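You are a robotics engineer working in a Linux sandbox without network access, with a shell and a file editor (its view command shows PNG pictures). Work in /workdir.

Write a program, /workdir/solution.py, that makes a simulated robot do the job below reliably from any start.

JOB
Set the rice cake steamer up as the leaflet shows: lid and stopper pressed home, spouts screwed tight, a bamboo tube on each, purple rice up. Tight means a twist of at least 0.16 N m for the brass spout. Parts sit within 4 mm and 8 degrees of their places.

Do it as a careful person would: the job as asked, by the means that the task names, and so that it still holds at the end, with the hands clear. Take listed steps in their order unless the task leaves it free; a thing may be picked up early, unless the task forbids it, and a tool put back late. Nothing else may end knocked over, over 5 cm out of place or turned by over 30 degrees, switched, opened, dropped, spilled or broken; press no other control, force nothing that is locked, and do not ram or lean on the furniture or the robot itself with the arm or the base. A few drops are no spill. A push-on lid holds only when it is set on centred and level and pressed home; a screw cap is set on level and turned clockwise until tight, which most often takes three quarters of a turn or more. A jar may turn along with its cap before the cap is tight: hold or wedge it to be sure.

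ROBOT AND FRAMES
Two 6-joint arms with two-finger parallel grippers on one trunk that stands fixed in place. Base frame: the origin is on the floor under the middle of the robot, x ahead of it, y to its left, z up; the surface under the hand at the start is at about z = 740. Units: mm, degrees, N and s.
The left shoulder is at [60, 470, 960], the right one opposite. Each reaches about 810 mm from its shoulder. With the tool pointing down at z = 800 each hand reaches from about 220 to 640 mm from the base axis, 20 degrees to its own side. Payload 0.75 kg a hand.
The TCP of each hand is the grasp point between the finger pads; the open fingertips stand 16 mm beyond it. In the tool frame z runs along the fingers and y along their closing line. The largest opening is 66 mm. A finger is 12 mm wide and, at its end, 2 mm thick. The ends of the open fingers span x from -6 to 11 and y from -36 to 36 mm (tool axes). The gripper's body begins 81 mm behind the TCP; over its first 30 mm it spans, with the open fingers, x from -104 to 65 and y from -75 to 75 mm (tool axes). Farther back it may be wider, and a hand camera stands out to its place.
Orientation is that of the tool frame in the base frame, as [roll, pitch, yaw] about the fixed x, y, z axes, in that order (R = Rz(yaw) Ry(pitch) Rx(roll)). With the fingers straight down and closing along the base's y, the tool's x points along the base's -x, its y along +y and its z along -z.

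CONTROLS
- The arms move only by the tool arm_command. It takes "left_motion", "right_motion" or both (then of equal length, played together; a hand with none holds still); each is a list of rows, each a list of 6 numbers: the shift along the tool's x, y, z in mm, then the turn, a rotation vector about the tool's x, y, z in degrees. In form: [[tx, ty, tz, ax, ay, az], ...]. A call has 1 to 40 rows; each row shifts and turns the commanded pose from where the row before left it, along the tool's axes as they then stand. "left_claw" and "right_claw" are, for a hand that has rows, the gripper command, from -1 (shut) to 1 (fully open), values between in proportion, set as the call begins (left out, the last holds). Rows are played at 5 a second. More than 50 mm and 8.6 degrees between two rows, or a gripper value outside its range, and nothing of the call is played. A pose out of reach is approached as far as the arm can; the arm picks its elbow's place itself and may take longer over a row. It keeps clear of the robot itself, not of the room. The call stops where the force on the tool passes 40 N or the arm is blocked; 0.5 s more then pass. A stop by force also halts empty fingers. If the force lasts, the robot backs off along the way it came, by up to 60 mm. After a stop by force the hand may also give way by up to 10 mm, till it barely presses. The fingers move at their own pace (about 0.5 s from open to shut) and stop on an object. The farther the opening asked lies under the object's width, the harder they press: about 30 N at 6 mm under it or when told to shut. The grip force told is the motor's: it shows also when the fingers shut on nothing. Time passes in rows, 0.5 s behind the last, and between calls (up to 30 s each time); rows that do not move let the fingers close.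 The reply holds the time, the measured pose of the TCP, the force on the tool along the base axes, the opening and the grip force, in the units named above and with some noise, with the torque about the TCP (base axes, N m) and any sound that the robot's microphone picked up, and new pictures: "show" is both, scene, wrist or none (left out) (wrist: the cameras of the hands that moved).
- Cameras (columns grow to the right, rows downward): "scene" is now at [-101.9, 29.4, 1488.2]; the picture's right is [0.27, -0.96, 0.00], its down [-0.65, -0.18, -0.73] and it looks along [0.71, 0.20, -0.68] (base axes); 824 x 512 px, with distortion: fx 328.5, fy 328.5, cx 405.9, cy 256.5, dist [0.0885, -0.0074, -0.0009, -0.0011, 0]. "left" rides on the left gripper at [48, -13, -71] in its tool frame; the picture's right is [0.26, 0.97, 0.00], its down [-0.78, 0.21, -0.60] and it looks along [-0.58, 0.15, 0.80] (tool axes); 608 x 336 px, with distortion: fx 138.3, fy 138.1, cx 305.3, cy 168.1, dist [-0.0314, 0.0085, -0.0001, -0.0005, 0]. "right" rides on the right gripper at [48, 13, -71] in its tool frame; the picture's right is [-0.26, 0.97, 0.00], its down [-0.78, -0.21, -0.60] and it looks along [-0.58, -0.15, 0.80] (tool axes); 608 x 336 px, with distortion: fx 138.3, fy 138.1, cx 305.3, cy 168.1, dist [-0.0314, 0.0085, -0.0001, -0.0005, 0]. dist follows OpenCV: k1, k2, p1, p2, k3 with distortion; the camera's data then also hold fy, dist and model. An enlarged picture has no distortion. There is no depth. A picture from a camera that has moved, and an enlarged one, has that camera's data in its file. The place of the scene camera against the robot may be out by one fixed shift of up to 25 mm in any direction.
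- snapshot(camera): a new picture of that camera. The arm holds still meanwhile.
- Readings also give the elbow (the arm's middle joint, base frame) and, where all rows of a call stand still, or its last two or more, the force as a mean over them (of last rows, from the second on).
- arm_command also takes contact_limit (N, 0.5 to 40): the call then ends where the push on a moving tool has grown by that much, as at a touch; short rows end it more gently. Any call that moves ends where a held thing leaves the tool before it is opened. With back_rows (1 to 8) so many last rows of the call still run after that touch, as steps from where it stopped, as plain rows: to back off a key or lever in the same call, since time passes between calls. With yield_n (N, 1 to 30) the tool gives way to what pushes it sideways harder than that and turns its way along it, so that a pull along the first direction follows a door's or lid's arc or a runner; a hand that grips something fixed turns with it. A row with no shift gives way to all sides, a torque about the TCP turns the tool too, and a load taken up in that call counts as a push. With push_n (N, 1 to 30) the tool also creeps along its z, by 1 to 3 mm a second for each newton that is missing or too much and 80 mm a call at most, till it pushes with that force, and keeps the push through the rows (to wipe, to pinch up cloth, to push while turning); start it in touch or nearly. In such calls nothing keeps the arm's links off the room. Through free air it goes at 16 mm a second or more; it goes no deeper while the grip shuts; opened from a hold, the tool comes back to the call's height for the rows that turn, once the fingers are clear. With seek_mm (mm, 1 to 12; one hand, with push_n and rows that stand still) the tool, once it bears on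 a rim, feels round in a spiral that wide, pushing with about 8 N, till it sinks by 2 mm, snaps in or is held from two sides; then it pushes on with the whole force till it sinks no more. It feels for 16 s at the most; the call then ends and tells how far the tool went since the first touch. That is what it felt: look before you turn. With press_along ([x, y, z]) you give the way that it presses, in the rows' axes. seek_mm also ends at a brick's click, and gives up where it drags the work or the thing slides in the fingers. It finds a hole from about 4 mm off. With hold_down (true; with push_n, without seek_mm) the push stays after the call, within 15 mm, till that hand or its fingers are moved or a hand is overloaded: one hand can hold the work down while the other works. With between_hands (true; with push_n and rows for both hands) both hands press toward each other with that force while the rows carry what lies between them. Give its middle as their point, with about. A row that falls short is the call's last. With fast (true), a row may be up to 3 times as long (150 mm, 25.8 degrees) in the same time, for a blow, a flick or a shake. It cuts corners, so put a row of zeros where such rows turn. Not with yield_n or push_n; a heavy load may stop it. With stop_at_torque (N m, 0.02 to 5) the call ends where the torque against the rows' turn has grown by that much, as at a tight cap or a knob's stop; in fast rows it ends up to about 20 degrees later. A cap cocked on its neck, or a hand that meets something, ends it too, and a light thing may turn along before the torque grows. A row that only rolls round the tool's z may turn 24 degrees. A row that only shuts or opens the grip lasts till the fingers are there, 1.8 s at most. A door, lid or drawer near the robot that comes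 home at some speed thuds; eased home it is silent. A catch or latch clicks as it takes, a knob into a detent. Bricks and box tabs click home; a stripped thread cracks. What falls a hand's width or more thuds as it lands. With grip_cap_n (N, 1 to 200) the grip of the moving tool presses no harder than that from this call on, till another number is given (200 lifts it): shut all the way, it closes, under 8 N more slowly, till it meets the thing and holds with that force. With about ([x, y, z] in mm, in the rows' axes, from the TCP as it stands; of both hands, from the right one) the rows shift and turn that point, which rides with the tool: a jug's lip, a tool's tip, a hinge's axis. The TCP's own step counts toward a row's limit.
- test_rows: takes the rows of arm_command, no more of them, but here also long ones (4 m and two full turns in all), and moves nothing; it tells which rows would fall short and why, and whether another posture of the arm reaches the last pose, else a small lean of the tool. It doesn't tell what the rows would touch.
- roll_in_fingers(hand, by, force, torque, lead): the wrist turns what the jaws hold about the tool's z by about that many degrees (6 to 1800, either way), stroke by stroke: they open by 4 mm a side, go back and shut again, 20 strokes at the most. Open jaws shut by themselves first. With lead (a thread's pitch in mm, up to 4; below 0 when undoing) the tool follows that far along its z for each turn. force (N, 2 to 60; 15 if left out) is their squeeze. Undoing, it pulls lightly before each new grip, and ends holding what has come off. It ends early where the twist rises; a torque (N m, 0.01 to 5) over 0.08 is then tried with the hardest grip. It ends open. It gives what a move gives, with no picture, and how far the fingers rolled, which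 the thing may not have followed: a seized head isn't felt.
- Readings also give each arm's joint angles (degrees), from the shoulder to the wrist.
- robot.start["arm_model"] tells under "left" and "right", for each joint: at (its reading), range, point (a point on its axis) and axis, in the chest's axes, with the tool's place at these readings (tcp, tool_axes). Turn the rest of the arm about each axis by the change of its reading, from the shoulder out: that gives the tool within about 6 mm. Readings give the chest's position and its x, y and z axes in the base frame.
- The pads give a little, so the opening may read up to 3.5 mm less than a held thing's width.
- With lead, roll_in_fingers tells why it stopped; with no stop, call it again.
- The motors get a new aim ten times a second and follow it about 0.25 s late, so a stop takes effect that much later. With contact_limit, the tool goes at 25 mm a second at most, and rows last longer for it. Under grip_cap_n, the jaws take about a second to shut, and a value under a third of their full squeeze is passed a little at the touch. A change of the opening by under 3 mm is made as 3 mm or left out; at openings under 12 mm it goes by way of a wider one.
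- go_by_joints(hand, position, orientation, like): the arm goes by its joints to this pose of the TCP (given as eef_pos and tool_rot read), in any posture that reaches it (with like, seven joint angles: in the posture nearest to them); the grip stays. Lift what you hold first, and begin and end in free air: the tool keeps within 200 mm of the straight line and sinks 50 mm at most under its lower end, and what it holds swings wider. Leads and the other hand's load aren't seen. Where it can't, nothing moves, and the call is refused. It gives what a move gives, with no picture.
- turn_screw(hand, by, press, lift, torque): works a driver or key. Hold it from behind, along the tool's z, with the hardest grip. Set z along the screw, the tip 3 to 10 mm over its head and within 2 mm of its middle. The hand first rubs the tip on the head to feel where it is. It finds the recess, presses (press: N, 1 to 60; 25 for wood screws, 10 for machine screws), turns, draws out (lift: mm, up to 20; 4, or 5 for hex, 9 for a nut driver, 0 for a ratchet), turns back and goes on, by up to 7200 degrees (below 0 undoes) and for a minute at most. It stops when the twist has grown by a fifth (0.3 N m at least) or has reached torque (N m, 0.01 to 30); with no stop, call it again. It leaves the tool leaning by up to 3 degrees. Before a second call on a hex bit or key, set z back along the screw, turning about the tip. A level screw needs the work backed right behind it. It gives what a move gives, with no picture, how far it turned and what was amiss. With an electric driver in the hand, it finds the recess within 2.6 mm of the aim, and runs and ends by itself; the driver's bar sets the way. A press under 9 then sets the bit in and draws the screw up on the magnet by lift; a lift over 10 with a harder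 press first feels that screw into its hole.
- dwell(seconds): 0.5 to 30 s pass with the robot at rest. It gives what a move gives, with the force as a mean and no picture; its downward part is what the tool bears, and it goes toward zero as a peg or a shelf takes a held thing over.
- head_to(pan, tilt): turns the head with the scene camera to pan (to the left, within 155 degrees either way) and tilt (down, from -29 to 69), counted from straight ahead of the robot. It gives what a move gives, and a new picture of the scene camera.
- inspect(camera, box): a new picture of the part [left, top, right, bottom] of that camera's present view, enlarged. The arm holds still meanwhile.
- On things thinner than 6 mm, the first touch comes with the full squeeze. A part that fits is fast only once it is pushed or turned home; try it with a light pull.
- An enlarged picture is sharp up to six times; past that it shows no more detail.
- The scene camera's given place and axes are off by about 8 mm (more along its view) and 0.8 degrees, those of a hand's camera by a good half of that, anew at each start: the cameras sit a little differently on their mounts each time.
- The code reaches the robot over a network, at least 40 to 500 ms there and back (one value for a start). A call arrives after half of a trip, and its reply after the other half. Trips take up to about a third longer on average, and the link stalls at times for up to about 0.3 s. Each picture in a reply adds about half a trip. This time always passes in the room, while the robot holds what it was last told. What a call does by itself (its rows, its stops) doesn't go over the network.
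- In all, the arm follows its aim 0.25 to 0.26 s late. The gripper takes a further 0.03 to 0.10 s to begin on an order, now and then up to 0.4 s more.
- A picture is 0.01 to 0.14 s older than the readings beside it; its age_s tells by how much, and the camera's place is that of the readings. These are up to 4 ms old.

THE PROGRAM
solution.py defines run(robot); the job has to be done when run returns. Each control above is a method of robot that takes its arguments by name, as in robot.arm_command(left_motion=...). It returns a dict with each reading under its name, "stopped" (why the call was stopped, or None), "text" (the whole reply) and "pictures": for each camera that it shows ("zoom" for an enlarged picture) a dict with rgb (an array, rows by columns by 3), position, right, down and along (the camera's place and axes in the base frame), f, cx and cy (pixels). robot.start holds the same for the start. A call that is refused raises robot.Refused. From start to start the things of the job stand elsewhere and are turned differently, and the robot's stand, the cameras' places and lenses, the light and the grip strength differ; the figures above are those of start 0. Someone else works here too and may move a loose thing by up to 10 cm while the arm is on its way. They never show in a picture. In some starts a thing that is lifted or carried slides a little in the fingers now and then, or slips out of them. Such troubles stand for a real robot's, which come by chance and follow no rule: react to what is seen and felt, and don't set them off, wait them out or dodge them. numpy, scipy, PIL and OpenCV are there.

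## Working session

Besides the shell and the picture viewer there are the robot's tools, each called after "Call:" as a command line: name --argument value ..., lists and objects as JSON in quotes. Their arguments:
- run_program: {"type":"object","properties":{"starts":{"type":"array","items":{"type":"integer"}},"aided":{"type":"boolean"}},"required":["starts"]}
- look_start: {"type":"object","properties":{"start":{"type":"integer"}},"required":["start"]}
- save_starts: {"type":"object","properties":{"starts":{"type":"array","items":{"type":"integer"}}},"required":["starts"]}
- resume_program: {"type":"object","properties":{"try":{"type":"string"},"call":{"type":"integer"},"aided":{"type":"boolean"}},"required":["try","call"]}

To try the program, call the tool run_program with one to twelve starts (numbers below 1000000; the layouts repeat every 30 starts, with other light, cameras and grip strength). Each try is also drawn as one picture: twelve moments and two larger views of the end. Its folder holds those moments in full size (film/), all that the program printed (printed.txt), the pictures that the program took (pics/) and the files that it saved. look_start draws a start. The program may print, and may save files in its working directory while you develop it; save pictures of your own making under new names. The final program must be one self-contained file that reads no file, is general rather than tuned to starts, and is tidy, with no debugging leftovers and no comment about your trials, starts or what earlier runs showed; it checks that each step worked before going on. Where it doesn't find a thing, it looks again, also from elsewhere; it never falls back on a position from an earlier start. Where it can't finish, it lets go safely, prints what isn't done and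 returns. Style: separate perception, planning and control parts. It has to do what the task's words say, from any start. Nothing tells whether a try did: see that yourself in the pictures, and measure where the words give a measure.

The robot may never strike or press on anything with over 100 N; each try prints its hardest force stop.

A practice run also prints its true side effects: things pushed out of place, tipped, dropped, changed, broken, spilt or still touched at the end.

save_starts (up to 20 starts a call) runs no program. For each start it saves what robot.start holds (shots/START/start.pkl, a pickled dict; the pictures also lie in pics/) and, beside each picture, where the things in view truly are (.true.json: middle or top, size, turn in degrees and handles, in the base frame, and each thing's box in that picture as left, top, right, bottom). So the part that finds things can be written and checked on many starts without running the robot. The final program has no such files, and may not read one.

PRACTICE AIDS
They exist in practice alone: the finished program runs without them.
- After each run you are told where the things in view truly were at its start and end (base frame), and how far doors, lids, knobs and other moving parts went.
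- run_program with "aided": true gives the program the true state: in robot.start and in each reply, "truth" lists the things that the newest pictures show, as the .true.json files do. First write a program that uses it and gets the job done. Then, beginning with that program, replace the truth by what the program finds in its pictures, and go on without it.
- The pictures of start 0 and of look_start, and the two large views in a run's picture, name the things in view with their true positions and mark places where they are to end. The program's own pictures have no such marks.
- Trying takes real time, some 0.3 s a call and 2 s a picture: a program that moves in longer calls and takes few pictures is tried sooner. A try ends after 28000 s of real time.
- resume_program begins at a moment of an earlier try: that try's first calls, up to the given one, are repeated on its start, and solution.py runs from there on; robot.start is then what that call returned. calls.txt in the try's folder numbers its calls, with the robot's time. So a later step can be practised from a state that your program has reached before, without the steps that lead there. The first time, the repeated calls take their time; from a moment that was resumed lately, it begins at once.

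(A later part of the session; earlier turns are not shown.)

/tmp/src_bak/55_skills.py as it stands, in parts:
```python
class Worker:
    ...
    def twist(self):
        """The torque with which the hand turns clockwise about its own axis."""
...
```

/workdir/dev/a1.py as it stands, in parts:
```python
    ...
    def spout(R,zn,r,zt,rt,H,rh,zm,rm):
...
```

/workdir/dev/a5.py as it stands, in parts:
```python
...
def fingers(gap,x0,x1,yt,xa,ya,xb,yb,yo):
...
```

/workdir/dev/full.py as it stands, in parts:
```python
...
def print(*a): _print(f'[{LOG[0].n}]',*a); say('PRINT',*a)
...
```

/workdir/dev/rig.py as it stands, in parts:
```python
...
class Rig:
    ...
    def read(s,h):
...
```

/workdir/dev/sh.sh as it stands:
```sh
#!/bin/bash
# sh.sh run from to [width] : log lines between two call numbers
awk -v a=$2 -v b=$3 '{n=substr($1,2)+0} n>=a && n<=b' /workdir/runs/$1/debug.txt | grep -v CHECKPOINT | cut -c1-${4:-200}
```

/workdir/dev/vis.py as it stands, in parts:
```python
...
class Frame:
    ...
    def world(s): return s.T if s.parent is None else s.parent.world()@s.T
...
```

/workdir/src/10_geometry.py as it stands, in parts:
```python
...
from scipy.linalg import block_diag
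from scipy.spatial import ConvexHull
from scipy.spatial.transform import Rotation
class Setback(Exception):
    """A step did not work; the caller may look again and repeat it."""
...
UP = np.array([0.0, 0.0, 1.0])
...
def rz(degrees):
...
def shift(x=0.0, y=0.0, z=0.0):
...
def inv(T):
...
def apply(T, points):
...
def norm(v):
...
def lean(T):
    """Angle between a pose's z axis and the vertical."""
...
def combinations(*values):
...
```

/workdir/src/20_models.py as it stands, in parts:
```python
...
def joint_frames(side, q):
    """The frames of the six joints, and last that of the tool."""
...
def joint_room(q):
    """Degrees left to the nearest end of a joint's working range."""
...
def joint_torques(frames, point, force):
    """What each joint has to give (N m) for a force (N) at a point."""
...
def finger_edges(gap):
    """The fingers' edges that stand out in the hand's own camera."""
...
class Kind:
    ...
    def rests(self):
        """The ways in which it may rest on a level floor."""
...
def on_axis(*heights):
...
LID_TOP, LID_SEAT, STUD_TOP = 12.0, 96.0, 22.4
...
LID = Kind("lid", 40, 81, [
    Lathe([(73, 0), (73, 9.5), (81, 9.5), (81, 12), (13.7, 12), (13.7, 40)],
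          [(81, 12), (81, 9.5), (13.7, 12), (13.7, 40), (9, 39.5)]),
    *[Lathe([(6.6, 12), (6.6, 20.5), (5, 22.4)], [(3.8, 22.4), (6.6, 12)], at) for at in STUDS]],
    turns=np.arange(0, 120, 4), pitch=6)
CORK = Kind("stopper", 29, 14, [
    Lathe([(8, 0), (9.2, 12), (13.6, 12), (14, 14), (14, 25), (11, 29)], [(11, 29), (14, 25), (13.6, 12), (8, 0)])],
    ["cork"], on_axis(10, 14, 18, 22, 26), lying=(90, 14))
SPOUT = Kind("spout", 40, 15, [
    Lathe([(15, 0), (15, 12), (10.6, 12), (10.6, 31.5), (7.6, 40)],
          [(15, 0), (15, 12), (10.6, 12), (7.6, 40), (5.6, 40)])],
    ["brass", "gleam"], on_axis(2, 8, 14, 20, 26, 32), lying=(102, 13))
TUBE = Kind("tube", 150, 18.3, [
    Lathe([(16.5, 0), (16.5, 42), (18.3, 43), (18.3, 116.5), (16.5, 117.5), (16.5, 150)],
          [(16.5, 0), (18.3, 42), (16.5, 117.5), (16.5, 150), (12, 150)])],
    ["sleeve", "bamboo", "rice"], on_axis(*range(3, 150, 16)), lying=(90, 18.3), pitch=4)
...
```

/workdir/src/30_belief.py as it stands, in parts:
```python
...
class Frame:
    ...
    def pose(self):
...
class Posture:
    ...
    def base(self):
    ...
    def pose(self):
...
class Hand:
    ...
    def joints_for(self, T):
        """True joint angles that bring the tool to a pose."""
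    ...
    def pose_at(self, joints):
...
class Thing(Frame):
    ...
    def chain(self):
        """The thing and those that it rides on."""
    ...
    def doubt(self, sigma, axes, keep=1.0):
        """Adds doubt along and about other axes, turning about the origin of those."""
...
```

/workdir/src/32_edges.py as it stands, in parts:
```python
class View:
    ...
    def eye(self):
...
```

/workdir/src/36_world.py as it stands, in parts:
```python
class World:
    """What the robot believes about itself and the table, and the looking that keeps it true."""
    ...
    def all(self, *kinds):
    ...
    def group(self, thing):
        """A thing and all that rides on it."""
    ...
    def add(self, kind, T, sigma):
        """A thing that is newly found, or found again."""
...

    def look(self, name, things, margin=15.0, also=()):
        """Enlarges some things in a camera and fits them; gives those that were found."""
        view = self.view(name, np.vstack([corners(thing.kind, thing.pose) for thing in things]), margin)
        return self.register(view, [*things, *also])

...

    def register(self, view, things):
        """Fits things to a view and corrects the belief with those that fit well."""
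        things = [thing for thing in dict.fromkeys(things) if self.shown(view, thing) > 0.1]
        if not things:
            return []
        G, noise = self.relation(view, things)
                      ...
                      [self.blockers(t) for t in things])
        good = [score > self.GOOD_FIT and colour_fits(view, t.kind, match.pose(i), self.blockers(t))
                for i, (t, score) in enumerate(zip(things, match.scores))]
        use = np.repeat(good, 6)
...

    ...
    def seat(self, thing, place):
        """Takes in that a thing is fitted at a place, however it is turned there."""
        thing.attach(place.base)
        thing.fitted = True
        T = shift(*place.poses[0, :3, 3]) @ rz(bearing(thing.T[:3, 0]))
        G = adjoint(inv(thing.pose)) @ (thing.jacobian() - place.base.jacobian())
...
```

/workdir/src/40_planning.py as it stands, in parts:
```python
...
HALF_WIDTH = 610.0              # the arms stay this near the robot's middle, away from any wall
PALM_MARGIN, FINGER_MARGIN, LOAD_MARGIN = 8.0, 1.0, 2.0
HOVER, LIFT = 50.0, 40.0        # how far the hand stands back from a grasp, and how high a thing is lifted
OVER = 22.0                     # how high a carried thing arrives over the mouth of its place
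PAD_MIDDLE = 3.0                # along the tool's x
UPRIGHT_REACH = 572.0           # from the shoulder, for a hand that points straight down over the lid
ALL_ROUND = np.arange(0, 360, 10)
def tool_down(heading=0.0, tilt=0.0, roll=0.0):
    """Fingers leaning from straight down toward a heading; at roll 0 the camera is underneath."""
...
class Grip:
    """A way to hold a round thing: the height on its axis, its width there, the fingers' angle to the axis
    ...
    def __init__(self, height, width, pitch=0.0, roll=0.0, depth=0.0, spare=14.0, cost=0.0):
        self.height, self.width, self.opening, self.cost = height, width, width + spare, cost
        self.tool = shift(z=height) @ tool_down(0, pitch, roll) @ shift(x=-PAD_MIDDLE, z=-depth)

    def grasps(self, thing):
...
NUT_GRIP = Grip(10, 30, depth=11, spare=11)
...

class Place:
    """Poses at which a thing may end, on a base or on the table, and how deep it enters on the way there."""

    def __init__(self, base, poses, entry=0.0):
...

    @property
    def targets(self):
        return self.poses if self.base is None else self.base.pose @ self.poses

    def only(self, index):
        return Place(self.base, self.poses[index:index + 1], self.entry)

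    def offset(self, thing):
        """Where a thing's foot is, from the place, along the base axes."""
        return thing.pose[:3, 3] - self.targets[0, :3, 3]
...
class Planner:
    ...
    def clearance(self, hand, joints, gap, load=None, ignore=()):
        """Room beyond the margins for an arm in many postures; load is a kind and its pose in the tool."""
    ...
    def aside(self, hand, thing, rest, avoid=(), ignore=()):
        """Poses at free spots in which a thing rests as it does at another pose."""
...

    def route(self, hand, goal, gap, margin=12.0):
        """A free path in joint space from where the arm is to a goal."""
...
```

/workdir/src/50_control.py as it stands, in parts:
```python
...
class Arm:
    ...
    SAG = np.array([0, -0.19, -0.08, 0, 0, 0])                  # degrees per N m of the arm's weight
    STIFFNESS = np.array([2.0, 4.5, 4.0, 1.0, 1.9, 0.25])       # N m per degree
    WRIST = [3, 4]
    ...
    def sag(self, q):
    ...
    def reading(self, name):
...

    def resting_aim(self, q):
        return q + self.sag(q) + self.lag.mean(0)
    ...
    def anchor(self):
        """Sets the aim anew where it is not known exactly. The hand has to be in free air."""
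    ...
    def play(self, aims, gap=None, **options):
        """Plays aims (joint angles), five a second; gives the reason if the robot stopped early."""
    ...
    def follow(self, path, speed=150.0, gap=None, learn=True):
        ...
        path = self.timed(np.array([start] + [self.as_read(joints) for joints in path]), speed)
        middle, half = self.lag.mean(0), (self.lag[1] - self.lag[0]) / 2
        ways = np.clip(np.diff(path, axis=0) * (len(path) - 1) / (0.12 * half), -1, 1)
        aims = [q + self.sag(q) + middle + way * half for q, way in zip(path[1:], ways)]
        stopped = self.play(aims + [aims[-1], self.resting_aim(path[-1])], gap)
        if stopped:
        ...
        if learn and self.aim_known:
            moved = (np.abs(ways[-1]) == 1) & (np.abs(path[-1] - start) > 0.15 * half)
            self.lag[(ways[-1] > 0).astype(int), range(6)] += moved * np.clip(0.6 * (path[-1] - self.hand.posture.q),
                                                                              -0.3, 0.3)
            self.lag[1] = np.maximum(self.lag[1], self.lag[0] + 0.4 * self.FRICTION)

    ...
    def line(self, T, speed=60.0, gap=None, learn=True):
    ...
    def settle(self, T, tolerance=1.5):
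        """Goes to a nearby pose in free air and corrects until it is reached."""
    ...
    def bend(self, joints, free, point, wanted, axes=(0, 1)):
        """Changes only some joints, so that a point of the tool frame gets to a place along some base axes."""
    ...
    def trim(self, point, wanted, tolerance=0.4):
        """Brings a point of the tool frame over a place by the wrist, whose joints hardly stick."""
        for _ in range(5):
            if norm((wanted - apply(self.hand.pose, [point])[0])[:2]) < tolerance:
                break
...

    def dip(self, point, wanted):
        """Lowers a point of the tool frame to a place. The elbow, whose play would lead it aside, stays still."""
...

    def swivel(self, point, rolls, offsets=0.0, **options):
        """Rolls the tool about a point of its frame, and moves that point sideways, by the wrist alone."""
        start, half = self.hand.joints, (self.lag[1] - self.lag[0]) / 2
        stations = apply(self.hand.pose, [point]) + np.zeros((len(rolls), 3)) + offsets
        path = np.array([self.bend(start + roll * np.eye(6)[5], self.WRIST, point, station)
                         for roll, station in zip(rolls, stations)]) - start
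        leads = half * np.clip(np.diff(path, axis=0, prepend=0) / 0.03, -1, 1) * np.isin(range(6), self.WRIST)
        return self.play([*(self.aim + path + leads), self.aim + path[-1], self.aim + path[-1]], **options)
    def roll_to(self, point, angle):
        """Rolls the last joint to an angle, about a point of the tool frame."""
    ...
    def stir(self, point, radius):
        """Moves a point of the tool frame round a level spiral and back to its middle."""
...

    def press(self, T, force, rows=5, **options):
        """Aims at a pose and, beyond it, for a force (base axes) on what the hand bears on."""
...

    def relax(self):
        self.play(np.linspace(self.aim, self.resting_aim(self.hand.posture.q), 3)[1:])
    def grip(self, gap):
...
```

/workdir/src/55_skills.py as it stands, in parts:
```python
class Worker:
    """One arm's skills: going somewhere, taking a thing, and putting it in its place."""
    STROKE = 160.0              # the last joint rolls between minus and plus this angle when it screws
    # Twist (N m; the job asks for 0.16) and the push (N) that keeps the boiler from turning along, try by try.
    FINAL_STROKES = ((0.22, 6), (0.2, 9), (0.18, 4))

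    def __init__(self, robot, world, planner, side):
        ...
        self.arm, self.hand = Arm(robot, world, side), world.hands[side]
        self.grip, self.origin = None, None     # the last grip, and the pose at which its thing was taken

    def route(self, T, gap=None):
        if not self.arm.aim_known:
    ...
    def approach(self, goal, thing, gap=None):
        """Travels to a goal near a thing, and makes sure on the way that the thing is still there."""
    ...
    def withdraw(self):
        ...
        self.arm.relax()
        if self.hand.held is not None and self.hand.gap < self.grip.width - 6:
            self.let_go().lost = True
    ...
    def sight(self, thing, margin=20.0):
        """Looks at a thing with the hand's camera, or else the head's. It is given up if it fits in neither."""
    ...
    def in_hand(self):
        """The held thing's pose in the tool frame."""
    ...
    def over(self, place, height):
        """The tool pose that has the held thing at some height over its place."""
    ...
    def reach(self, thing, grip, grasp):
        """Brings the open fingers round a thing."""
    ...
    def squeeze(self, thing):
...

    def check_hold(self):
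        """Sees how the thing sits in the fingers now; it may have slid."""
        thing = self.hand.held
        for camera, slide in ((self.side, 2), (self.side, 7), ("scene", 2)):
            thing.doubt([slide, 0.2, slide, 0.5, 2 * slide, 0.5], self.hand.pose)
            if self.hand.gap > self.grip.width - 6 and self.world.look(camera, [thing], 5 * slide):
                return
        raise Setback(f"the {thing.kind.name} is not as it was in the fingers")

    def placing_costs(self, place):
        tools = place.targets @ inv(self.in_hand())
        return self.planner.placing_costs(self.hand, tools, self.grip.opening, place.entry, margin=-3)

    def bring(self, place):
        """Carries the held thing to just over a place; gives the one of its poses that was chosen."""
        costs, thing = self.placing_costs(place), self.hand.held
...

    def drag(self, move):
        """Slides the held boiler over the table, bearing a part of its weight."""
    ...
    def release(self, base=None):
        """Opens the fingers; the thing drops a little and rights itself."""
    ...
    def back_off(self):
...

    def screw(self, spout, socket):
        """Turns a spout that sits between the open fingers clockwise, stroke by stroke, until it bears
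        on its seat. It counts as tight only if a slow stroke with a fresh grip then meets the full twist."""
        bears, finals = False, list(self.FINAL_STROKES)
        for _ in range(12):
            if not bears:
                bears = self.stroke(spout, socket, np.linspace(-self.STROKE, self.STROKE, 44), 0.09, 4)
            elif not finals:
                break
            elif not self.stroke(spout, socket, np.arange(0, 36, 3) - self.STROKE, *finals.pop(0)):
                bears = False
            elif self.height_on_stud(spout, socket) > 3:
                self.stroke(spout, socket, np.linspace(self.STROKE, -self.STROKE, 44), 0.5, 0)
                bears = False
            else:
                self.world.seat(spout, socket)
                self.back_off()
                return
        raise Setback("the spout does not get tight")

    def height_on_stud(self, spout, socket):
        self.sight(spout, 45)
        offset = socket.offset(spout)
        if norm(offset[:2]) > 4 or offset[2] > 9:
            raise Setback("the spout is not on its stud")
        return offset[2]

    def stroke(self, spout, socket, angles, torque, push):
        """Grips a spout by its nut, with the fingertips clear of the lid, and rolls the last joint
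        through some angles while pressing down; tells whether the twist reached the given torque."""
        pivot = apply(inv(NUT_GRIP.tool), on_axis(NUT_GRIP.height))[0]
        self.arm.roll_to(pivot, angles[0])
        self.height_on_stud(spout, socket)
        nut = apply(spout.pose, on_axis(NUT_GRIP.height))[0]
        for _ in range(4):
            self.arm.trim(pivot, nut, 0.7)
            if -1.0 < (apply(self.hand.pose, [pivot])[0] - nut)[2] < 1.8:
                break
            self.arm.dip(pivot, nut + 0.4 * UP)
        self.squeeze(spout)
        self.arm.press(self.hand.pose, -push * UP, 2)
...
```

```bash
cd /workdir; dev/sh.sh 023_start32 524 560 230 | grep -v "stops so far: ., the h"; 
```

```text
[524 1297s]    match lid:0.64/283 d[-0.4 -0.1 -0.  -0.5 -0.1  0. ] boiler:0.58/352 d[-0.6 -0.2  0.2  0.1  0.2  0.4] tube:0.95/59 d[-0.3  2.6  0.7  0.7  0.1  0. ] spout:0.82/200 d[ 0.4  0.2 -0.6  0.1  0.   0.2] spout:0.83/156 d[ 0.
[524 1297s]    vs lid true [411.0, 110.0, 857.0] y148 t0 err [ 7.4 -2.6 -0.4] lean 0.3 y-92
[525 1302s]  follow r [ 480.   107.8 1005.2] err [ 4.  -0.3  8. ] [ 0.5 -0.  -0.5] F [ 2.7  3.2 -0.4] T [-0.07  0.03 -0.04] gap 34.6 24.6
[526 1302s]    match tube:0.89/96 d[ 0.3 -1.2  0.  -0.4 -0.1 -0. ]
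[527 1302s]    match lid:0.71/259 d[-0.4  0.3 -0.3 -0.3  0.1  0. ] tube:0.87/113 d[-0.6 -1.2  0.2 -0.4  0.  -0. ] boiler:0.63/214 d[-0.8 -0.5  0.7  0.1  0.2  0.3] spout:0.84/122 d[ 0.7 -0.3 -1.  -0.   0.   0.1] spout:0.85/83 d[ 0.
[528 1307s]  follow r [478.7 108.2 994.4] err [ 2.2 -0.  -2.9] [-0.4  0.2 -0.4] F [ 0.3  1.5 -0.8] T [-0.08 -0.03 -0.03] gap 34.6 24.7
[529 1309s]  follow r [477.3 108.9 994.3] err [ 0.8  0.6 -3. ] [-0.3  0.2 -0.2] F [ 0.   2.8 -0.8] T [-0.04  0.03 -0.06] gap 34.6 24.3
[530 1310s]  follow r [479.3 107.2 992.3] err [ 2.8 -1.1 -5. ] [-0.6 -0.  -0.3] F [ 0.7  1.  -1.2] T [-0.08  0.02 -0.04] gap 34.6 24.6
[531 1312s]  follow r [ 477.7  110.  1000. ] err [1.1 1.8 2.7] [ 0.4  0.4 -0.2] F [-2.5 -5.1 -3. ] T [ 0.07 -0.01  0.03] gap 34.6 24.8
[536 1317s] BROUGHT [-0.1  1.  31.8] lean 0.7 q [ 59.  49.  41. -25.  42.  32.]
[537 1320s]  follow r [481.3 109.2 993.7] err [ 3.1 -0.2  9.5] [ 0.6 -0.9 -0.1] F [3.2 4.6 3.1] T [-0.2   0.01 -0.04] gap 34.6 24.6
[537 1320s] LOWERED to 20.0 [ 4.7  0.9 29.4] F [3.2 4.6 3.1]
[538 1322s]  press [-0. -0. -2.] r [481.6 109.3 993.6] err [0.3 0.1 1.9] [ 0.1 -0.2  0.1] F [2.4 5.3 5.8] T [-0.06  0.06 -0.08] gap 34.6 24.4
[539 1330s] STIR r [482.7 108.5 994.2]  F [1.  2.1 2.7] T [0.05 0.04 0.01] gap 34.3 23.9
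[540 1332s]  press [-0. -0. -2.] r [483.2 108.  994.2] err [ 0.4 -0.5  2. ] [ 0.1  0.1 -0.1] F [-1.3 -0.9  4.9] T [ 0.21 -0.04  0.06] gap 34.3 24.4
[541 1339s] STIR r [482.5 107.7 992.9]  F [ 0.2 -0.6  0.5] T [-0.04  0.04 -0.01] gap 34.3 24.7
[542 1341s]  press [-0. -0. -2.] r [482.5 107.4 991.1] err [ 0.  -0.3  0.2] [ 0.   0.4 -0.1] F [ 1.3  3.2 -0.3] T [-0.07  0.    0.  ] gap 34.3 24.1
[542 1341s] PRINT Setback: the tube does not go in
[545 1347s]  follow r [ 483.8  108.9 1039.4] err [0.6 1.1 3.6] [ 0.3 -0.2  0.1] F [2.  4.2 0.2] T [-0.01  0.05 -0.01] gap 34.3 24.0
[546 1354s]  follow r [ 290.4 -388.8 1052.7] err [ 0.4  1.4 -7.2] [-1.1  0.2 -0.4] F [ 3.4 -0.5 -1.2] T [-0.09 -0.03 -0.05] gap 33.1 26.1
[549 1354s]    match blue tray:0.84/132 d[ 0.4 -0.5  0.4 -0.   0.3 -0.1]
[549 1354s]    match green tray:0.88/143 d[-0.5 -1.5  2.3  0.2 -0.3 -0. ]
[549 1354s]    match boiler:0.64/283 d[ 0.8  0.4 -1.3 -0.3 -0.   0.2] lid:0.71/255 d[-0.7  1.2 -1.1 -0.1 -0.2 -0. ] spout:0.80/89 d[ 0.5 -0.1 -0.7  0.1  0.2  0. ] spout:0.82/76 d[ 0.7 -3.3 -3.4  0.2  0.2 -0. ] spout:0.79/83 d[ 1.2
[549 1354s]    match leaflet:0.79/34 d[-1.  -0.2  0.6  0.1 -0.   0.1]
[549 1354s]    match tube:0.83/162 d[ 0.1 -0.2 -0.2  0.  -0.   0. ]
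[549 1354s]    match tube:0.85/179 d[ 0.6 -0.4  0.9 -0.1 -0.   0. ]
[549 1354s] STOCK blu[498,378,746]l0 gre[496,-210,751]l0 boi[418,107,792]l0 lid[419,108,857]l0F lea[713,59,871]l1 tub[557,-139,820]l0 tub[289,-393,1024]l2 tub[407,-216,820]l0 spo[389,61,869]l0F spo[474,106,869]l0F spo[393,157,869]
[549 1354s] STEP real 1682 blu[498,378,746]l0 gre[496,-210,751]l0 boi[418,107,792]l0 lid[419,108,857]l0F lea[713,59,871]l1 tub[557,-139,820]l0 tub[289,-393,1024]l2 tub[407,-216,820]l0 spo[389,61,869]l0F spo[474,106,869]l0F spo[393
[550 1366s]  follow r [ 518.    18.  1024.9] err [1.  1.9 3. ] [ 0.5 -0.7 -0.1] F [ 2.6  2.7 -0.3] T [ 0.05 -0.1  -0.04] gap 33.1 26.3
[551 1366s]    match lid:0.65/281 d[-0.   0.  -0.1 -0.3 -0.2  0. ] boiler:0.55/356 d[-0.7 -0.7  0.7  0.1  0.2  0.4] spout:0.83/196 d[-0.   0.1 -0.2  0.1 -0.1 -0. ] spout:0.82/161 d[-0.3  0.5  0.2  0.2 -0.1 -0. ] spout:0.82/163 d[ 
[551 1366s]    vs lid true [411.0, 110.0, 857.0] y148 t0 err [ 7.6 -2.4 -0.4] lean 0.3 y-92
[552 1371s]  follow r [ 475.9  109.7 1016.8] err [0.2 0.4 2.5] [ 0.3 -0.4 -0.4] F [ 0.6  0.1 -0.2] T [ 0.05 -0.07 -0.04] gap 33.1 26.8
[553 1371s]    match tube:0.49/92 d[-4.9 12.8 -0.7  6.4  2.2 -0.1]
[553 1371s] HOLD [5.  0.1 2. ] axis [-0.73  0.   -0.68]
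[553 1371s]    vs tube true [468.0, 110.0, 987.0] y-99 t15 err [ 8.7  1.1 -0.2] lean 6.9 y-52
[554 1371s]    match lid:0.66/283 d[-0.5  1.  -1.2 -0.2 -0.1  0. ] boiler:0.56/360 d[-0.5 -0.4  0.5  0.1  0.2  0.3] tube:0.07/53 d[ 0.8  0.3  0.1  0.  -0.2 -0. ] spout:0.82/200 d[ 0.1  0.1 -0.1  0.1 -0.1 -0. ] spout:0.84/164 d[-0.
[554 1371s]    vs lid true [411.0, 110.0, 857.0] y148 t0 err [ 7.6 -2.4 -0.4] lean 0.3 y-92
[555 1377s]  follow r [478.7 105.  994.4] err [ 3.6 -3.1 -4.1] [-0.4  0.1 -0.4] F [3.8 5.2 2.7] T [-0.18  0.13  0.02] gap 33.1 26.3
[556 1377s]    match tube:0.52/90 d[-2.9  5.3  0.9  2.3  1.3 -0. ]
[557 1377s]    match lid:0.72/262 d[-0.3  0.6 -0.5 -0.3  0.   0. ] tube:0.31/134 d[-0.3  2.  -0.4  0.7  0.4 -0. ] boiler:0.61/215 d[-0.4 -0.4  0.5  0.1  0.1  0.2] spout:0.80/126 d[ 0.5 -0.5 -0.9 -0.1  0.   0.1] spout:0.85/66 d[ 0.
[558 1383s]  follow r [ 476.3  106.  1001.1] err [ 1.7 -1.   3.4] [ 0.1 -0.  -0.1] F [3.  4.5 0.2] T [-0.05  0.04  0.05] gap 33.1 26.3
[559 1385s]  follow r [ 475.4  107.5 1005.4] err [0.9 0.5 7.7] [ 0.4 -0.3 -0. ] F [-1.6 -1.5 -1.6] T [ 0.05 -0.04 -0.01] gap 33.1 26.5
[560 1387s]  follow r [ 473.2  107.1 1000.6] err [-1.4  0.1  2.9] [0.3 0.2 0.2] F [-3.1 -4.5 -2.6] T [ 0.09 -0.04 -0.02] gap 33.1 26.2
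```

```bash
cd /workdir; dev/sh.sh 023_start37 462 481 230 | grep -v "stops so far: ., the h"; echo; dev/sh.sh 023_start45 342 360 230
```

```text
[462 1165s]  follow r [ 371.7  117.2 1015. ] err [ 0.2 -0.8  2.4] [-0.3 -0.2 -0.2] F [-3.  -2.8 -2.5] T [0.06 0.   0.03] gap 35.6 33.2
[463 1165s]    match tube:0.78/90 d[-0.2 -0.1 -0.1  0.2  0.2  0. ]
[463 1165s] HOLD [ 1.4 -0.2  0. ] axis [-0.64  0.   -0.77]
[463 1165s]    vs tube true [376.0, 110.0, 989.0] y-100 t0 err [-4.7  5.8  0.1] lean 0.6 y101
[464 1165s]    match lid:0.63/255 d[ 1.  -0.  -1.1  0.2  0.2 -0. ] boiler:0.59/325 d[-0.4  0.3  0.5 -0.1  0.2 -0. ] tube:0.85/124 d[ 0.4 -1.2  0.3 -0.1 -0.3 -0. ] tube:0.76/64 d[ 0.2 -0.2 -0.1 -0.1 -0.2  0. ] spout:0.85/150 d[ 1.3
[464 1165s]    vs lid true [402.0, 64.0, 857.0] y-89 t0 err [-2.8  5.5  0.9] lean 0.1 y31
[465 1170s]  follow r [373.5 118.5 997.3] err [2.3 0.5 1.7] [ 0.1 -0.3 -0.2] F [ 2.2  2.8 -0.9] T [ 0.05 -0.02 -0.02] gap 35.6 33.0
[466 1170s]    match tube:0.79/90 d[-0.3  0.1 -0.2  0.1  0.2  0. ] tube:0.75/64 d[-0.2  0.4  0.5 -0.2 -0.2 -0. ] stopper:0.76/15 d[ 0.5 -0.2 -0.3 -0.4  0.1 -0. ]
[467 1170s]    match lid:0.68/236 d[ 1.6 -0.3 -1.8  0.1  0.1  0. ] tube:0.84/131 d[-0.1 -0.  -1.6 -0.1 -0.3  0.1] boiler:0.60/281 d[ 0.1  0.2  0.1 -0.1  0.1  0. ] tube:0.76/30 d[ 0.1 -0.  -0.1 -0.  -0.  -0. ] spout:0.89/120 d[ 2.2
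[472 1179s] BROUGHT [ 0.4  1.8 34.2] lean 0.3 q [62. 39. 52. -1. 49.  2.]
[473 1182s]  follow r [372.1 120.  987.9] err [-0.4  0.2  4.8] [ 0.2 -0.   0.1] F [-0.9 -2.6 -2.2] T [-0.01 -0.01 -0.02] gap 35.6 32.6
[473 1182s] LOWERED to 20.0 [-0.3  0.5 24.8] F [-0.9 -2.6 -2.2]
[474 1184s]  press [-0. -0. -2.] r [372.1 118.9 986.6] err [ 0.  -1.   0.7] [-0.4  0.1 -0.1] F [-1.1 -0.8 -0.9] T [0.01 0.   0.  ] gap 35.6 33.3
[475 1192s] STIR r [371.2 119.4 981.3]  F [-1.1 -3.3 -2.3] T [ 0.16 -0.05 -0.01] gap 35.6 32.9
[476 1195s]  follow r [373.6 123.7 968.6] err [0.5 1.5 5.6] [ 0.5 -0.3 -0. ] F [1.  3.2 0.8] T [ 0.    0.07 -0.01] gap 35.4 32.4
[476 1195s] LOWERED to 0.0 [1.  2.4 5.5] F [1.  3.2 0.8]
[477 1197s]  press [-0. -0. -2.] r [373.6 123.2 967.5] err [ 0.  -0.5  0.9] [-0.3  0.1 -0. ] F [-2.  -1.9 -1.6] T [ 0.15 -0.03  0.05] gap 35.4 32.3
[478 1205s] STIR r [373.2 123.3 964.2]  F [-2.6 -3.3 -1.6] T [ 0.18 -0.08 -0.01] gap 35.4 32.5
[479 1206s]  follow r [372.8 122.8 966.7] err [-0.3  0.1  3.7] [-0.1  0.1 -0. ] F [-2.3 -5.  -2.4] T [ 0.04 -0.03  0.02] gap 35.6 32.2
[479 1206s] LOWERED to 0.0 [-0.4 -0.1  3.7] F [-2.3 -5.  -2.4]
[480 1208s]  press [-0. -0. -2.] r [373.  122.9 967.2] err [0.2 0.1 2.5] [-0.  0. -0.] F [-0.1  0.4  0.5] T [0.07 0.01 0.  ] gap 35.4 32.3
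[480 1208s] PRINT Setback: the tube does not go in

[342 770s]  follow r [ 289.8 -453.4 1057.9] err [-0.1 -3.1 -2.2] [-0.2  0.6 -0.7] F [-0.3 -0.5  0. ] T [-0.02  0.07 -0.02] gap 34.8 0.0
[342 770s] STEP real 1070 blu[439,274,746]l1 gre[454,-300,750]l0 boi[372,56,792]l0 lid[372,56,858]l0F lea[665,-68,871]l1 tub[500,-219,820]l0 tub[450,-278,819]l0 tub[511,-317,819]l0 spo[404,15,870]l0 spo[427,64,870]l0F spo[339,100,
[342 770s] TAKE left spout [403.54  14.74 870.15] cost 2.7 pitch 0 roll 0 h 10 aux False
[343 775s]  follow l [436.2  86.3 973.4] err [-1.5 -1.1  1.7] [ 0.1 -0.2 -0.2] F [ 0.9 -0.1  0.3] T [0.05 0.1  0.05] gap 41.1 0.0
[344 775s]    match spout:0.78/181 d[ 0.1  0.1 -0.8  0.1 -1.  -0.1] lid:0.57/133 d[ 0.6 -0.3 -0.9 -0.3 -0.3 -0. ] spout:0.77/191 d[-0.2  0.4 -1.  -0.4 -0.3 -0.6]
[344 775s]    vs spout true [402.0, 13.0, 869.0] y-164 t0 err [1.6 2.  1. ] lean 0.2 y78
[345 779s]  follow l [406.1  13.4 921.8] err [0.9 0.9 1. ] [0.2 0.  0.3] F [ 0.1 -0.5  0.9] T [0.05 0.01 0.03] gap 41.1 0.1
[346 779s]    match spout:0.74/205 d[ 0.6 -0.5  0.2  0.2 -0.3  0. ] lid:0.77/98 d[-0.2  0.5  1.1 -0.2  0.4 -0. ] spout:0.72/204 d[-0.1 -0.7  0.9 -0.  -0.1 -0.6]
[346 779s]    vs spout true [402.0, 13.0, 869.0] y-164 t0 err [1.7 2.1 1. ] lean 0.2 y78
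[347 783s]  follow l [406.1  12.2 895.3] err [ 0.6 -0.5 -0.7] [-0.1 -0.1 -0. ] F [ 3.2 -4.5  0.7] T [ 0.04  0.08 -0.01] gap 41.1 0.1
[348 783s]    match spout:0.71/191 d[ 0.2  0.4  0.4  0.2 -0.2 -0.1] lid:0.77/102 d[-0.1 -0.3  0.7 -0.1  0.2 -0.1] spout:0.74/184 d[ 0.4 -0.   0.4  0.2 -0.  -0.1]
[348 783s]    vs spout true [402.0, 13.0, 869.0] y-164 t0 err [1.6 2.1 1. ] lean 0.2 y78
[349 787s]  follow l [405.1  13.2 870.2] err [-0.5  0.4 -0.9] [0.1 0.2 0.1] F [ 0.9 -0.3 -0.6] T [ 0.03 -0.02 -0.02] gap 41.1 0.1
[349 787s] SQUEEZE spout [ 2.4  0.1 10.2]
[350 788s] TOOK gap 28.4
[351 790s]  follow l [405.5  13.8 906.7] err [-0.5  0.  -3.7] [ 0.3  0.1 -0.1] F [ 2.9 -4.8  0.4] T [ 0.08  0.06 -0.02] gap 19.6 33.2
[351 790s] PRINT Setback: the spout is not as it was in the fingers
[354 798s]  follow l [ 289.7  450.6 1062.1] err [-0.3  0.5  1.8] [-0.  -0.1  0.1] F [ 0.2 -0.1 -0.8] T [-0.02  0.02  0.03] gap 40.7 0.1
[358 799s]    match blue tray:0.78/122 d[-2.2  3.  -4.6 -0.4  0.3 -0. ]
[358 799s]    match green tray:0.87/129 d[ 0.4  0.3 -0.4  0.2  0.2  0.1]
[358 799s]    match boiler:0.62/297 d[-0.1 -1.8  1.6 -0.2 -0.2 -0.1] lid:0.66/329 d[-0.2  0.9 -0.9 -0.2 -0.2  0.1] spout:0.77/82 d[-0.9 -1.4 -2.1  0.1 -0.4 -0. ] spout:0.75/90 d[ 1.2  0.1 -1.6 -0.2  0.5 -0.1]
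[358 799s]    match leaflet:0.75/39 d[-3.1 -1.   1.5  0.  -0.1  0.7]
[358 799s]    match tube:0.81/168 d[ 1.1 -0.2 -1.   0.1 -0.1 -0. ]
[358 799s]    match tube:0.78/172 d[-0.8  0.5  1.1  0.  -0.1  0. ]
[358 799s]    match tube:0.77/115 d[ 2.  -0.9 -1.5 -0.  -0.1 -0. ]
[358 799s]    match stopper:0.69/59 d[ 1.6  1.  -2.   0.2  0.7  0. ]
[358 799s]    match spout:0.74/80 d[ 2.6  1.5 -3.3 -0.   0.7  0. ]
[358 799s]    match spout:0.67/61 d[ 8.4  1.1  9.8 -3.  -4.4 -0.4]
[358 799s]    match spout:0.75/9 d[-4.7 -0.3  7.9  0.   0.5  0. ]
[358 799s]    match spout:0.97/5 d[ 1.1  0.2  2.8  2.7 -0.9  0.4]
[358 799s]    match spout:0.00/0 d[0. 0. 0. 0. 0. 0.]
[358 799s]    match spout:0.47/88 d[-1.5 -2.1  2.1 -4.9 -1.8 -0.6]
[358 799s]    match spout:0.90/7 d[-2.3 -1.6  0.2 -1.5 -0.7 -0.2]
[358 799s]    match spout:0.77/83 d[ 3.4  1.6 -4.3  0.1  0.8 -0. ]
[358 799s]    match spout:0.70/63 d[ 9.8  1.1 11.3 -3.2 -5.2 -0.4]
[358 799s]    match spout:0.72/9 d[-4.3 -0.2  7.4  0.   0.5 -0. ]
[358 799s]    match spout:0.96/6 d[-0.1  0.1  0.8 -1.3 -0.7 -0.2]
[358 799s]    match spout:0.46/96 d[ 1.5 -1.5  1.1 -4.1 -2.  -0.5]
[358 799s]    match spout:0.90/7 d[-2.2 -1.6  0.2 -1.4 -0.7 -0.2]
[358 799s] STOCK blu[439,274,745]l1 gre[454,-300,750]l0 boi[372,57,793]l0 lid[373,57,858]l0F lea[663,-69,872]l1 tub[500,-219,820]l0 tub[451,-278,819]l0 tub[512,-317,819]l0 spo[405,17,870]l0 spo[427,64,870]l0F spo[339,100,870]l0F s
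[358 799s] STEP real 1111 blu[439,274,745]l1 gre[454,-300,750]l0 boi[372,57,793]l0 lid[373,57,858]l0F lea[663,-69,872]l1 tub[500,-219,820]l0 tub[451,-278,819]l0 tub[512,-317,819]l0 spo[405,17,870]l0 spo[427,64,870]l0F spo[339,100,
[358 799s] TAKE left spout [405.01  17.37 869.73] cost 3.6 pitch 0 roll 0 h 10 aux False
[359 813s]  follow l [440.1  89.5 967.8] err [ 0.3 -0.1 -4.1] [0.2 0.1 0.2] F [ 2.6 -4.1  2. ] T [0.05 0.05 0.01] gap 40.7 0.0
[360 813s]    match spout:0.77/182 d[-0.2 -0.6 -0.4  0.6 -0.7  0. ] boiler:0.58/48 d[ 0.7  0.3 -0.8  0.   0.   0.2] lid:0.61/125 d[ 0.9  0.1 -1.  -0.1 -0.4  0.1] spout:0.79/190 d[-0.2  0.2  0.1 -0.4 -0.2 -0.5]
[360 813s]    vs spout true [403.0, 15.0, 869.0] y-169 t0 err [1.4 2.3 1.2] lean 0.4 y-0
```

```bash
cd /workdir; cp -r src /tmp/src_before_023; python3 - <<'EOF'
import re
def sub(path, old, new, count=1):
    s=open(path).read()
    assert old in s, (path, old[:60])
    open(path,'w').write(s.replace(old,new,count))
def cut(path, start, end, new):
    s=open(path).read(); i=s.index(start); j=len(s) if end is None else s.index(end,i)
    open(path,'w').write(s[:i]+new+s[j:])

sub('src/10_geometry.py','from scipy.spatial import ConvexHull','from scipy.sparse.csgraph import dijkstra\nfrom scipy.spatial import ConvexHull')

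P='src/40_planning.py'
cut(P,'    def route(self, hand, goal, gap, margin=12.0):',None,'''    def route(self, hand, goal, gap):
        """A free path in joint space from where the arm is to a goal. Near its ends it may be as tight as they are."""
        ends = np.array([hand.joints, goal])
        load = None if hand.held is None else (hand.held.kind, inv(hand.pose) @ hand.held.pose)
        tools, rooms = hand.pose_at(ends), np.maximum(self.clearance(hand, ends, gap, load), -10)

        def level(joints):
            if load is None or load[0] in (SPOUT, CORK):
                return np.ones(joints.shape[:-1], bool)
            return lean(hand.pose_at(joints) @ load[1]) < lean(tools @ load[1]).max() + MOST_LEAN

        def free(joints, widening):
            poses = hand.pose_at(joints)[:, None]
            away = norm(poses[..., :3, 3] - tools[:, :3, 3]) + 100 * norm(poses[..., :3, 0] - tools[:, :3, 0])
            needed = np.minimum(TRAVEL_MARGIN, (rooms - 2 + widening * away).min(1))
            return level(joints) & (self.clearance(hand, joints, gap, load) >= needed)

        for widening in (0.15, 0.07, 0.03):
            stops = self.stops(hand, ends)
            stops = np.vstack([ends, stops[free(stops, widening)]])
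            path = shortest_path(stops, level((stops[:, None] + stops) / 2), lambda leg: free(leg, widening).all())
            if path is not None:
                return path
        raise Setback(f"no free path for the {hand.side} arm")

    def stops(self, hand, ends, count=500):
        """Postures by way of which a path may lead: drawn back from its ends, or higher up between them."""
        tools, (backs, rises) = hand.pose_at(ends), combinations([0, 40, 90, 150], [0, 50, 110, 200])
        drawn = (shift(z=rises[1:]) @ tools[:, None] @ shift(z=-backs[1:])).reshape(-1, 4, 4)
        shares = self.random.random(count)
        spread = rz(self.random.uniform(0, 360, count)) @ tools[np.round(shares).astype(int)]
        spread[:, :3, 3] = np.outer(1 - shares, tools[0, :3, 3]) + np.outer(shares, tools[1, :3, 3]) \\
            + self.random.normal(90 * UP, 70, (count, 3))
        shares, swings = combinations(np.linspace(0, 1, 5), [7, 15, 25, 35])
        swung = ends[0] + np.outer(shares, ends[1] - ends[0]) - np.outer(swings, np.eye(6)[1])
        joints = np.vstack([swung, hand.joints_for(np.vstack([drawn, spread]))])
        return joints[joint_room(joints) > 0][:180]


def shortest_path(stops, linked, free):
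    """The shortest path from the first posture to the second by way of the others, in small steps; or None.
    A leg is checked only once a shortest path uses it."""
    lengths, legs = np.where(linked, norm((stops[:, None] - stops) / JOINT_STEPS) + 5, np.inf), {}
    for _ in range(500):
        following, at, path = dijkstra(lengths, indices=1, return_predecessors=True)[1], 0, [stops[:1]]
        if following[0] < 0:
            break
        for _ in stops:
            leg = at, following[at]
            if leg not in legs:
                steps = 1 + int(np.abs((stops[leg[1]] - stops[at]) / JOINT_STEPS).max())
                legs[leg] = np.linspace(*stops[list(leg)], steps + 1)[1:]
                if not free(legs[leg]):
                    lengths[leg] = lengths[leg[::-1]] = np.inf
                    break
            path.append(legs[leg])
            at = leg[1]
            if at == 1:
                return np.vstack(path)
    return None
''')
sub(P,'''PALM_MARGIN, FINGER_MARGIN, LOAD_MARGIN = 8.0, 1.0, 2.0
''','''PALM_MARGIN, FINGER_MARGIN, LOAD_MARGIN = 8.0, 1.0, 2.0
TRAVEL_MARGIN = 12.0            # on top of those, away from a path's ends
MOST_LEAN = 25.0                # of a tube or the lid on its way
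JOINT_STEPS = np.array([1.5, 1.5, 2, 4, 4, 6])      # small enough to check a path by and to follow
''')
sub(P,'''

class Place:''','''
# Where the fingertips stand before they press a thing home: over the lid beside its neck, over the stopper's top.
PRESSES = {kind: [Grip(top + STAND_OFF + pitch / 10, width, pitch, 0, 16, 6, pitch / 10) for pitch in (0, 15, 30, 45, 55)]
           for kind, top, width in ((LID, LID_TOP, 32), (CORK, CORK.height, 0))}


class Place:''')
sub(P,'''PAD_MIDDLE = 3.0 ''','''STAND_OFF = 6.0                 # how high the fingertips arrive over what they are to press
PAD_MIDDLE = 3.0 ''')
sub(P,'''        self.tool = shift(z=height) @ tool_down(0, pitch, roll) @ shift(x=-PAD_MIDDLE, z=-depth)
''','''        self.pivot = np.array([PAD_MIDDLE, 0.0, depth])
        self.tool = shift(z=height) @ tool_down(0, pitch, roll) @ shift(*-self.pivot)
''')

C='src/50_control.py'
sub(C,'np.array([2.0, 4.5, 4.0, 1.0, 1.9, 0.25])       # N m per degree','np.array([4.0, 4.9, 7.5, 3.0, 3.2, 0.28])       # N m per degree')
sub(C,'''    def resting_aim(self, q):''','''    @property
    def lead(self):
        """How far the aim has to leave its resting place before a joint follows."""
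        return (self.lag[1] - self.lag[0]) / 2

    def point(self, local):
        return apply(self.hand.pose, [local])[0]

    def resting_aim(self, q):''')
sub(C,'''        middle, half = self.lag.mean(0), (self.lag[1] - self.lag[0]) / 2
        ways = np.clip(np.diff(path, axis=0) * (len(path) - 1) / (0.12 * half), -1, 1)
        aims = [q + self.sag(q) + middle + way * half for q, way in zip(path[1:], ways)]
''','''        ways = np.clip(np.diff(path, axis=0) * (len(path) - 1) / (0.12 * self.lead), -1, 1)
        aims = [self.resting_aim(q) + way * self.lead for q, way in zip(path[1:], ways)]
''')
sub(C,'''            moved = (np.abs(ways[-1]) == 1) & (np.abs(path[-1] - start) > 0.15 * half)
            self.lag[(ways[-1] > 0).astype(int), range(6)] += moved * np.clip(0.6 * (path[-1] - self.hand.posture.q),
                                                                              -0.3, 0.3)
''','''            moved = (np.abs(ways[-1]) == 1) & (np.abs(path[-1] - start) > 0.15 * self.lead)
            short = np.clip(0.6 * (path[-1] - self.hand.posture.q), -0.3, 0.3)
            self.lag[(ways[-1] > 0).astype(int), range(6)] += moved * short
''')
sub(C,'if norm((wanted - apply(self.hand.pose, [point])[0])[:2]) < tolerance:','if norm((wanted - self.point(point))[:2]) < tolerance:')
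cut(C,'    def dip(self','    def swivel','''    def dip(self, point, wanted, tolerance=1.0):
        """Lowers or raises a point of the tool frame to a place, step by step, or until it meets something.
        The elbow, whose play would lead it aside, keeps its aim."""
        start, unloaded, shoulder_only = self.point(point)[2], self.reading("force")[2], np.eye(6)[1]
        way, asked = np.sign(wanted[2] - start), 0.0
        for _ in range(12):
            height = self.point(point)[2]
            behind, resistance = asked - way * (height - start), way * (unloaded - self.reading("force")[2])
            if way * (wanted[2] - height) < tolerance or behind > 14 or (behind > 3 and resistance > 5):
                break
            rise = min(abs(wanted[2] - height), 6.0)
            station = np.r_[wanted[:2], height + way * rise]
            step = self.bend(self.hand.joints, [1, *self.WRIST], point, station, (0, 1, 2)) - self.hand.joints
            taut = self.aim - way * self.lead * shoulder_only * (asked == 0)
            self.play([taut + step / 2, taut + step, taut + step])
            asked += rise
        if asked:
            self.play([self.aim + (self.resting_aim(self.hand.posture.q) - self.aim) * shoulder_only])

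''')
sub(C,'''        start, half = self.hand.joints, (self.lag[1] - self.lag[0]) / 2
        stations = apply(self.hand.pose, [point]) + np.zeros((len(rolls), 3)) + offsets
''','''        start, stations = self.hand.joints, self.point(point) + np.zeros((len(rolls), 3)) + offsets
''')
sub(C,'leads = half * np.clip','leads = self.lead * np.clip')
cut(C,'    def press(self','    def relax','''    def press(self, force):
        """Pushes straight down with a force on what the hand bears on; gives the reason if the robot stopped."""
        frames = joint_frames(self.side, self.hand.joints)
        twists = joint_torques(frames, frames[-1][:3, 3], -force * UP) / self.STIFFNESS
        aim = self.resting_aim(self.hand.posture.q) + twists + np.clip(2 * twists, -self.lead, self.lead)
        return self.play([*np.linspace(self.aim, aim, 4)[1:], aim, aim, aim])

''')

S='src/55_skills.py'
sub(S,'''        self.grip, self.origin = None, None     # the last grip, and the pose at which its thing was taken
''','''        self.grip, self.origin = None, None     # the last grip, and the pose at which its thing was taken
        self.sure_hold = False                  # whether the held thing was last seen as it was gripped
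''')
sub(S,'if self.hand.held is not None and self.hand.gap < self.grip.width - 6:','if self.hand.held is not None and self.hand.gap < self.EMPTY:')
sub(S,'''    STROKE = 160.0 ''','''    EMPTY = 10.0                # shut fingers that are nearer together than this hold nothing
    STROKE = 160.0 ''')
sub(S,'FINAL_STROKES = ((0.22, 6), (0.2, 9), (0.18, 4))','FINAL_STROKES = ((0.22, 8), (0.2, 11), (0.2, 5), (0.18, 8))')
cut(S,'    def check_hold','    def placing_costs','''    def check_hold(self):
        """Sees how the thing sits in the fingers now; it may have slid."""
        if not self.see_hold():
            raise Setback(f"the {self.hand.held.kind.name} is not as it was in the fingers")

    def see_hold(self):
        thing, seen = self.hand.held, False
        for camera, slide, least in ((self.side, 2, 0.55), (self.side, 7, World.GOOD_FIT), ("scene", 2, World.GOOD_FIT)):
            if self.hand.gap > self.EMPTY and not seen:
                thing.doubt([slide, 0.2, slide, 0.5, 2 * slide, 0.5], self.hand.pose)
                seen = bool(self.world.look(camera, [thing], 5 * slide, least=least))
        self.sure_hold = seen and self.hand.gap > self.grip.width - 6
        return self.sure_hold

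''')
cut(S,'    def bring(self','    def drag','''    def carry(self, place):
        """Carries the held thing to over a place; gives the one of its poses that was chosen."""
        costs, goals = self.placing_costs(place), self.hand.joints_for(place.targets @ inv(self.in_hand()))
        if not np.isfinite(costs.min()):
            raise Setback(f"the {self.hand.held.kind.name} cannot be placed as it is held")
        place = place.only((costs + norm(goals - self.hand.joints) / 150).argmin())
        self.approach(lambda: self.over(place, place.entry + OVER), place.base)
        return place

    def lower(self, place, height):
        self.arm.dip(self.in_hand()[:3, 3], place.targets[0, :3, 3] + height * UP)

    def set_down(self, place):
        """Carries the held thing to a level place and lets it go there, once it rests."""
        place = self.carry(place)
        seen = self.see_hold()
        if self.hand.gap < self.EMPTY:
            raise Setback(f"the {self.hand.held.kind.name} has left the fingers")
        if place.base is not None:
            self.sight(place.base)
        self.arm.line(self.over(place, 7 if seen else OVER), learn=False)
        self.lower(place, -1)
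        thing = self.release(place.base)
        self.back_off()
        self.sight(thing)

    def put_aside(self):
        """Puts down what is held, in the way it rested before."""
        if self.hand.held is not None:
            targets = self.planner.aside(self.hand, self.hand.held, self.origin)
            self.set_down(Place(None, targets if len(targets) else self.origin[None]))

    def align(self, place):
        """Brings the held thing just over the mouth of its place, by sight."""
        thing, steamer = self.hand.held, self.world.group(place.base.chain[-1])
        self.check_hold()
        self.sight(place.base)
        self.arm.line(self.over(place, place.entry + 6), learn=False)
        thing.doubt([1, 0.1, 1, 0.2, 2, 0.2], self.hand.pose)
        self.world.look(self.side, [thing], 30, steamer)
        self.world.look("scene", [place.base, thing], 15, steamer)
        self.arm.settle(self.over(place, place.entry + 5), 3.0)
        self.arm.trim(self.in_hand()[:3, 3], place.targets[0, :3, 3])

    def insert(self, place, height, slack):
        """Carries the held thing to a place and lowers it into that, to some height over it. If it sticks
        on the rim it feels round, unless it is a tube, which that would tilt in the fingers."""
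        place, thing = self.carry(place), self.hand.held
        for _ in range(3):
            self.align(place)
            self.lower(place, max(height, place.entry - 5))
            for radius in (0,) if thing.kind is TUBE else (0, 3, 5):
                if radius:
                    self.arm.press(3)
                    self.arm.stir(self.in_hand()[:3, 3], radius)
                    self.arm.relax()
                if radius or place.offset(thing)[2] < place.entry - 3:
                    self.arm.dip(self.in_hand()[:3, 3], thing.pose[:3, 3] + (height - place.offset(thing)[2]) * UP)
                if place.offset(thing)[2] <= height + slack:
                    return self.release(place.base)
            self.arm.line(shift(z=place.entry + OVER - place.offset(thing)[2]) @ self.hand.pose, learn=False)
        raise Setback(f"the {thing.kind.name} does not go in")

    def press_home(self, thing, place):
        """Presses on a thing with the fingertips, harder and harder, until it snaps into its place."""
        plan = self.planner.plan(self.hand, thing, None, PRESSES[thing.kind])
        if not plan:
            raise Setback(f"the {thing.kind.name} cannot be pressed home")
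        self.reach(thing, plan.grip, plan.grasp)
        spot = apply(thing.pose, on_axis(plan.grip.height))[0]
        self.arm.trim(plan.grip.pivot, spot, 1.0)
        self.arm.dip(plan.grip.pivot, spot - (STAND_OFF + 6) * UP)
        for force in (12, 18, 23, 28, 32, 36, 42):
            if self.world.heard("snap") or self.arm.press(force):
                break
        self.arm.relax()
        if self.world.heard("snap"):
            self.world.seat(thing, place)
        self.back_off()

''')
cut(S,'    def screw(self',None,'''    def screw(self, spout, socket):
        """Turns a spout that sits between the open fingers clockwise, stroke by stroke, until it bears
        on its seat. It counts as tight only if a slow stroke with a fresh grip then meets the full twist."""
        bears, finals = False, list(self.FINAL_STROKES)
        for _ in range(14):
            if not bears:
                bears = self.stroke(spout, socket, np.linspace(-self.STROKE, self.STROKE, 44), 0.09, 4)[0]
                continue
            if not finals:
                break
            bears, clear = self.stroke(spout, socket, np.arange(0, 36, 3) - self.STROKE, *finals.pop(0))
            if bears and self.height_on_stud(spout, socket) > 3:
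                self.stroke(spout, socket, np.linspace(self.STROKE, -self.STROKE, 44), 0.5, 0)
                bears = False
            elif bears and clear:
                self.world.seat(spout, socket)
                self.back_off()
                return
        raise Setback("the spout does not get tight")

    def height_on_stud(self, spout, socket):
        self.sight(spout, 45)
        offset = socket.offset(spout)
        if norm(offset[:2]) > 4 or offset[2] > 9:
            raise Setback("the spout is not on its stud")
        return offset[2]

    def grip_nut(self, spout):
        """Shuts the fingers on the nut of a spout that stands between them; lower, if they meet its nozzle."""
        for lower in (0.0, 3.0):
            nut = apply(spout.pose, on_axis(NUT_GRIP.height + 0.4 - lower))[0]
            for _ in range(4):
                self.arm.trim(NUT_GRIP.pivot, nut, 0.7)
                if abs(self.arm.point(NUT_GRIP.pivot) - nut)[2] < 1.4:
                    break
                self.arm.dip(NUT_GRIP.pivot, nut)
            if self.arm.grip(0) > NUT_GRIP.width - 5:
                break
            self.arm.grip(NUT_GRIP.opening)
        self.squeeze(spout)

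    def stroke(self, spout, socket, angles, torque, push):
        """Grips a spout by its nut and rolls the last joint through some angles while pressing down. Tells whether
        the twist reached a torque, and whether the fingertips were clear of the lid, where they would add to it."""
        self.arm.roll_to(NUT_GRIP.pivot, angles[0])
        self.height_on_stud(spout, socket)
        self.grip_nut(spout)
        self.arm.press(push)
        stopped = self.arm.swivel(NUT_GRIP.pivot, angles[1:] - angles[0], stop_at_torque=torque)
        tips = apply(inv(socket.base.pose) @ self.hand.pose, finger_edges(self.hand.gap)[:, 0])
        self.arm.relax()
        self.arm.grip(NUT_GRIP.opening)
        if stopped:
            self.arm.anchor()
        spout.doubt([0.3, 0.3, 1.5, 1, 1, 0], shift(*spout.middle))
        spout.chain[-1].doubt([1.5, 1.5, 0, 0, 0, 1], shift(*spout.middle))
        return "torque" in (stopped or ""), tips[:, 2].min() > LID_TOP + 2
''')

W='src/36_world.py'
sub(W,'def look(self, name, things, margin=15.0, also=()):','def look(self, name, things, margin=15.0, also=(), least=GOOD_FIT):')
sub(W,'return self.register(view, [*things, *also])','return self.register(view, [*things, *also], least)')
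sub(W,'def register(self, view, things):','def register(self, view, things, least=GOOD_FIT):')
sub(W,'score > self.GOOD_FIT and','score > least and')
sub(W,'''    @property
    def things(self):''','''    def heard(self, word):
        return any(word in sound for sound in self.sounds)

    @property
    def things(self):''')
sub(W,'''        thing.fitted = True
''','''        thing.doubt(np.r_[np.abs(place.offset(thing)) / 2, 0, 0, 0], shift(*thing.pose[:3, 3]))
        thing.fitted = True
''')
EOF
grep -n "heard" runs/023_start48/debug.txt | head -3; python3 - <<'EOF'
import sys; sys.path.insert(0,'/workdir/dev')
from lg import load
import glob
s=set()
for r in glob.glob('/workdir/runs/02[03]_*'):
    for n,kw,d in load(r):
        if d.get('heard'): s.add(repr(d['heard']))
print(s)
EOF
```

```text
166:[57 161s]    reply: heard: snap | stopped in row 6 (left hand): the held thing left the tool; the commanded pose is now the measured one
{"'snap'"}
```

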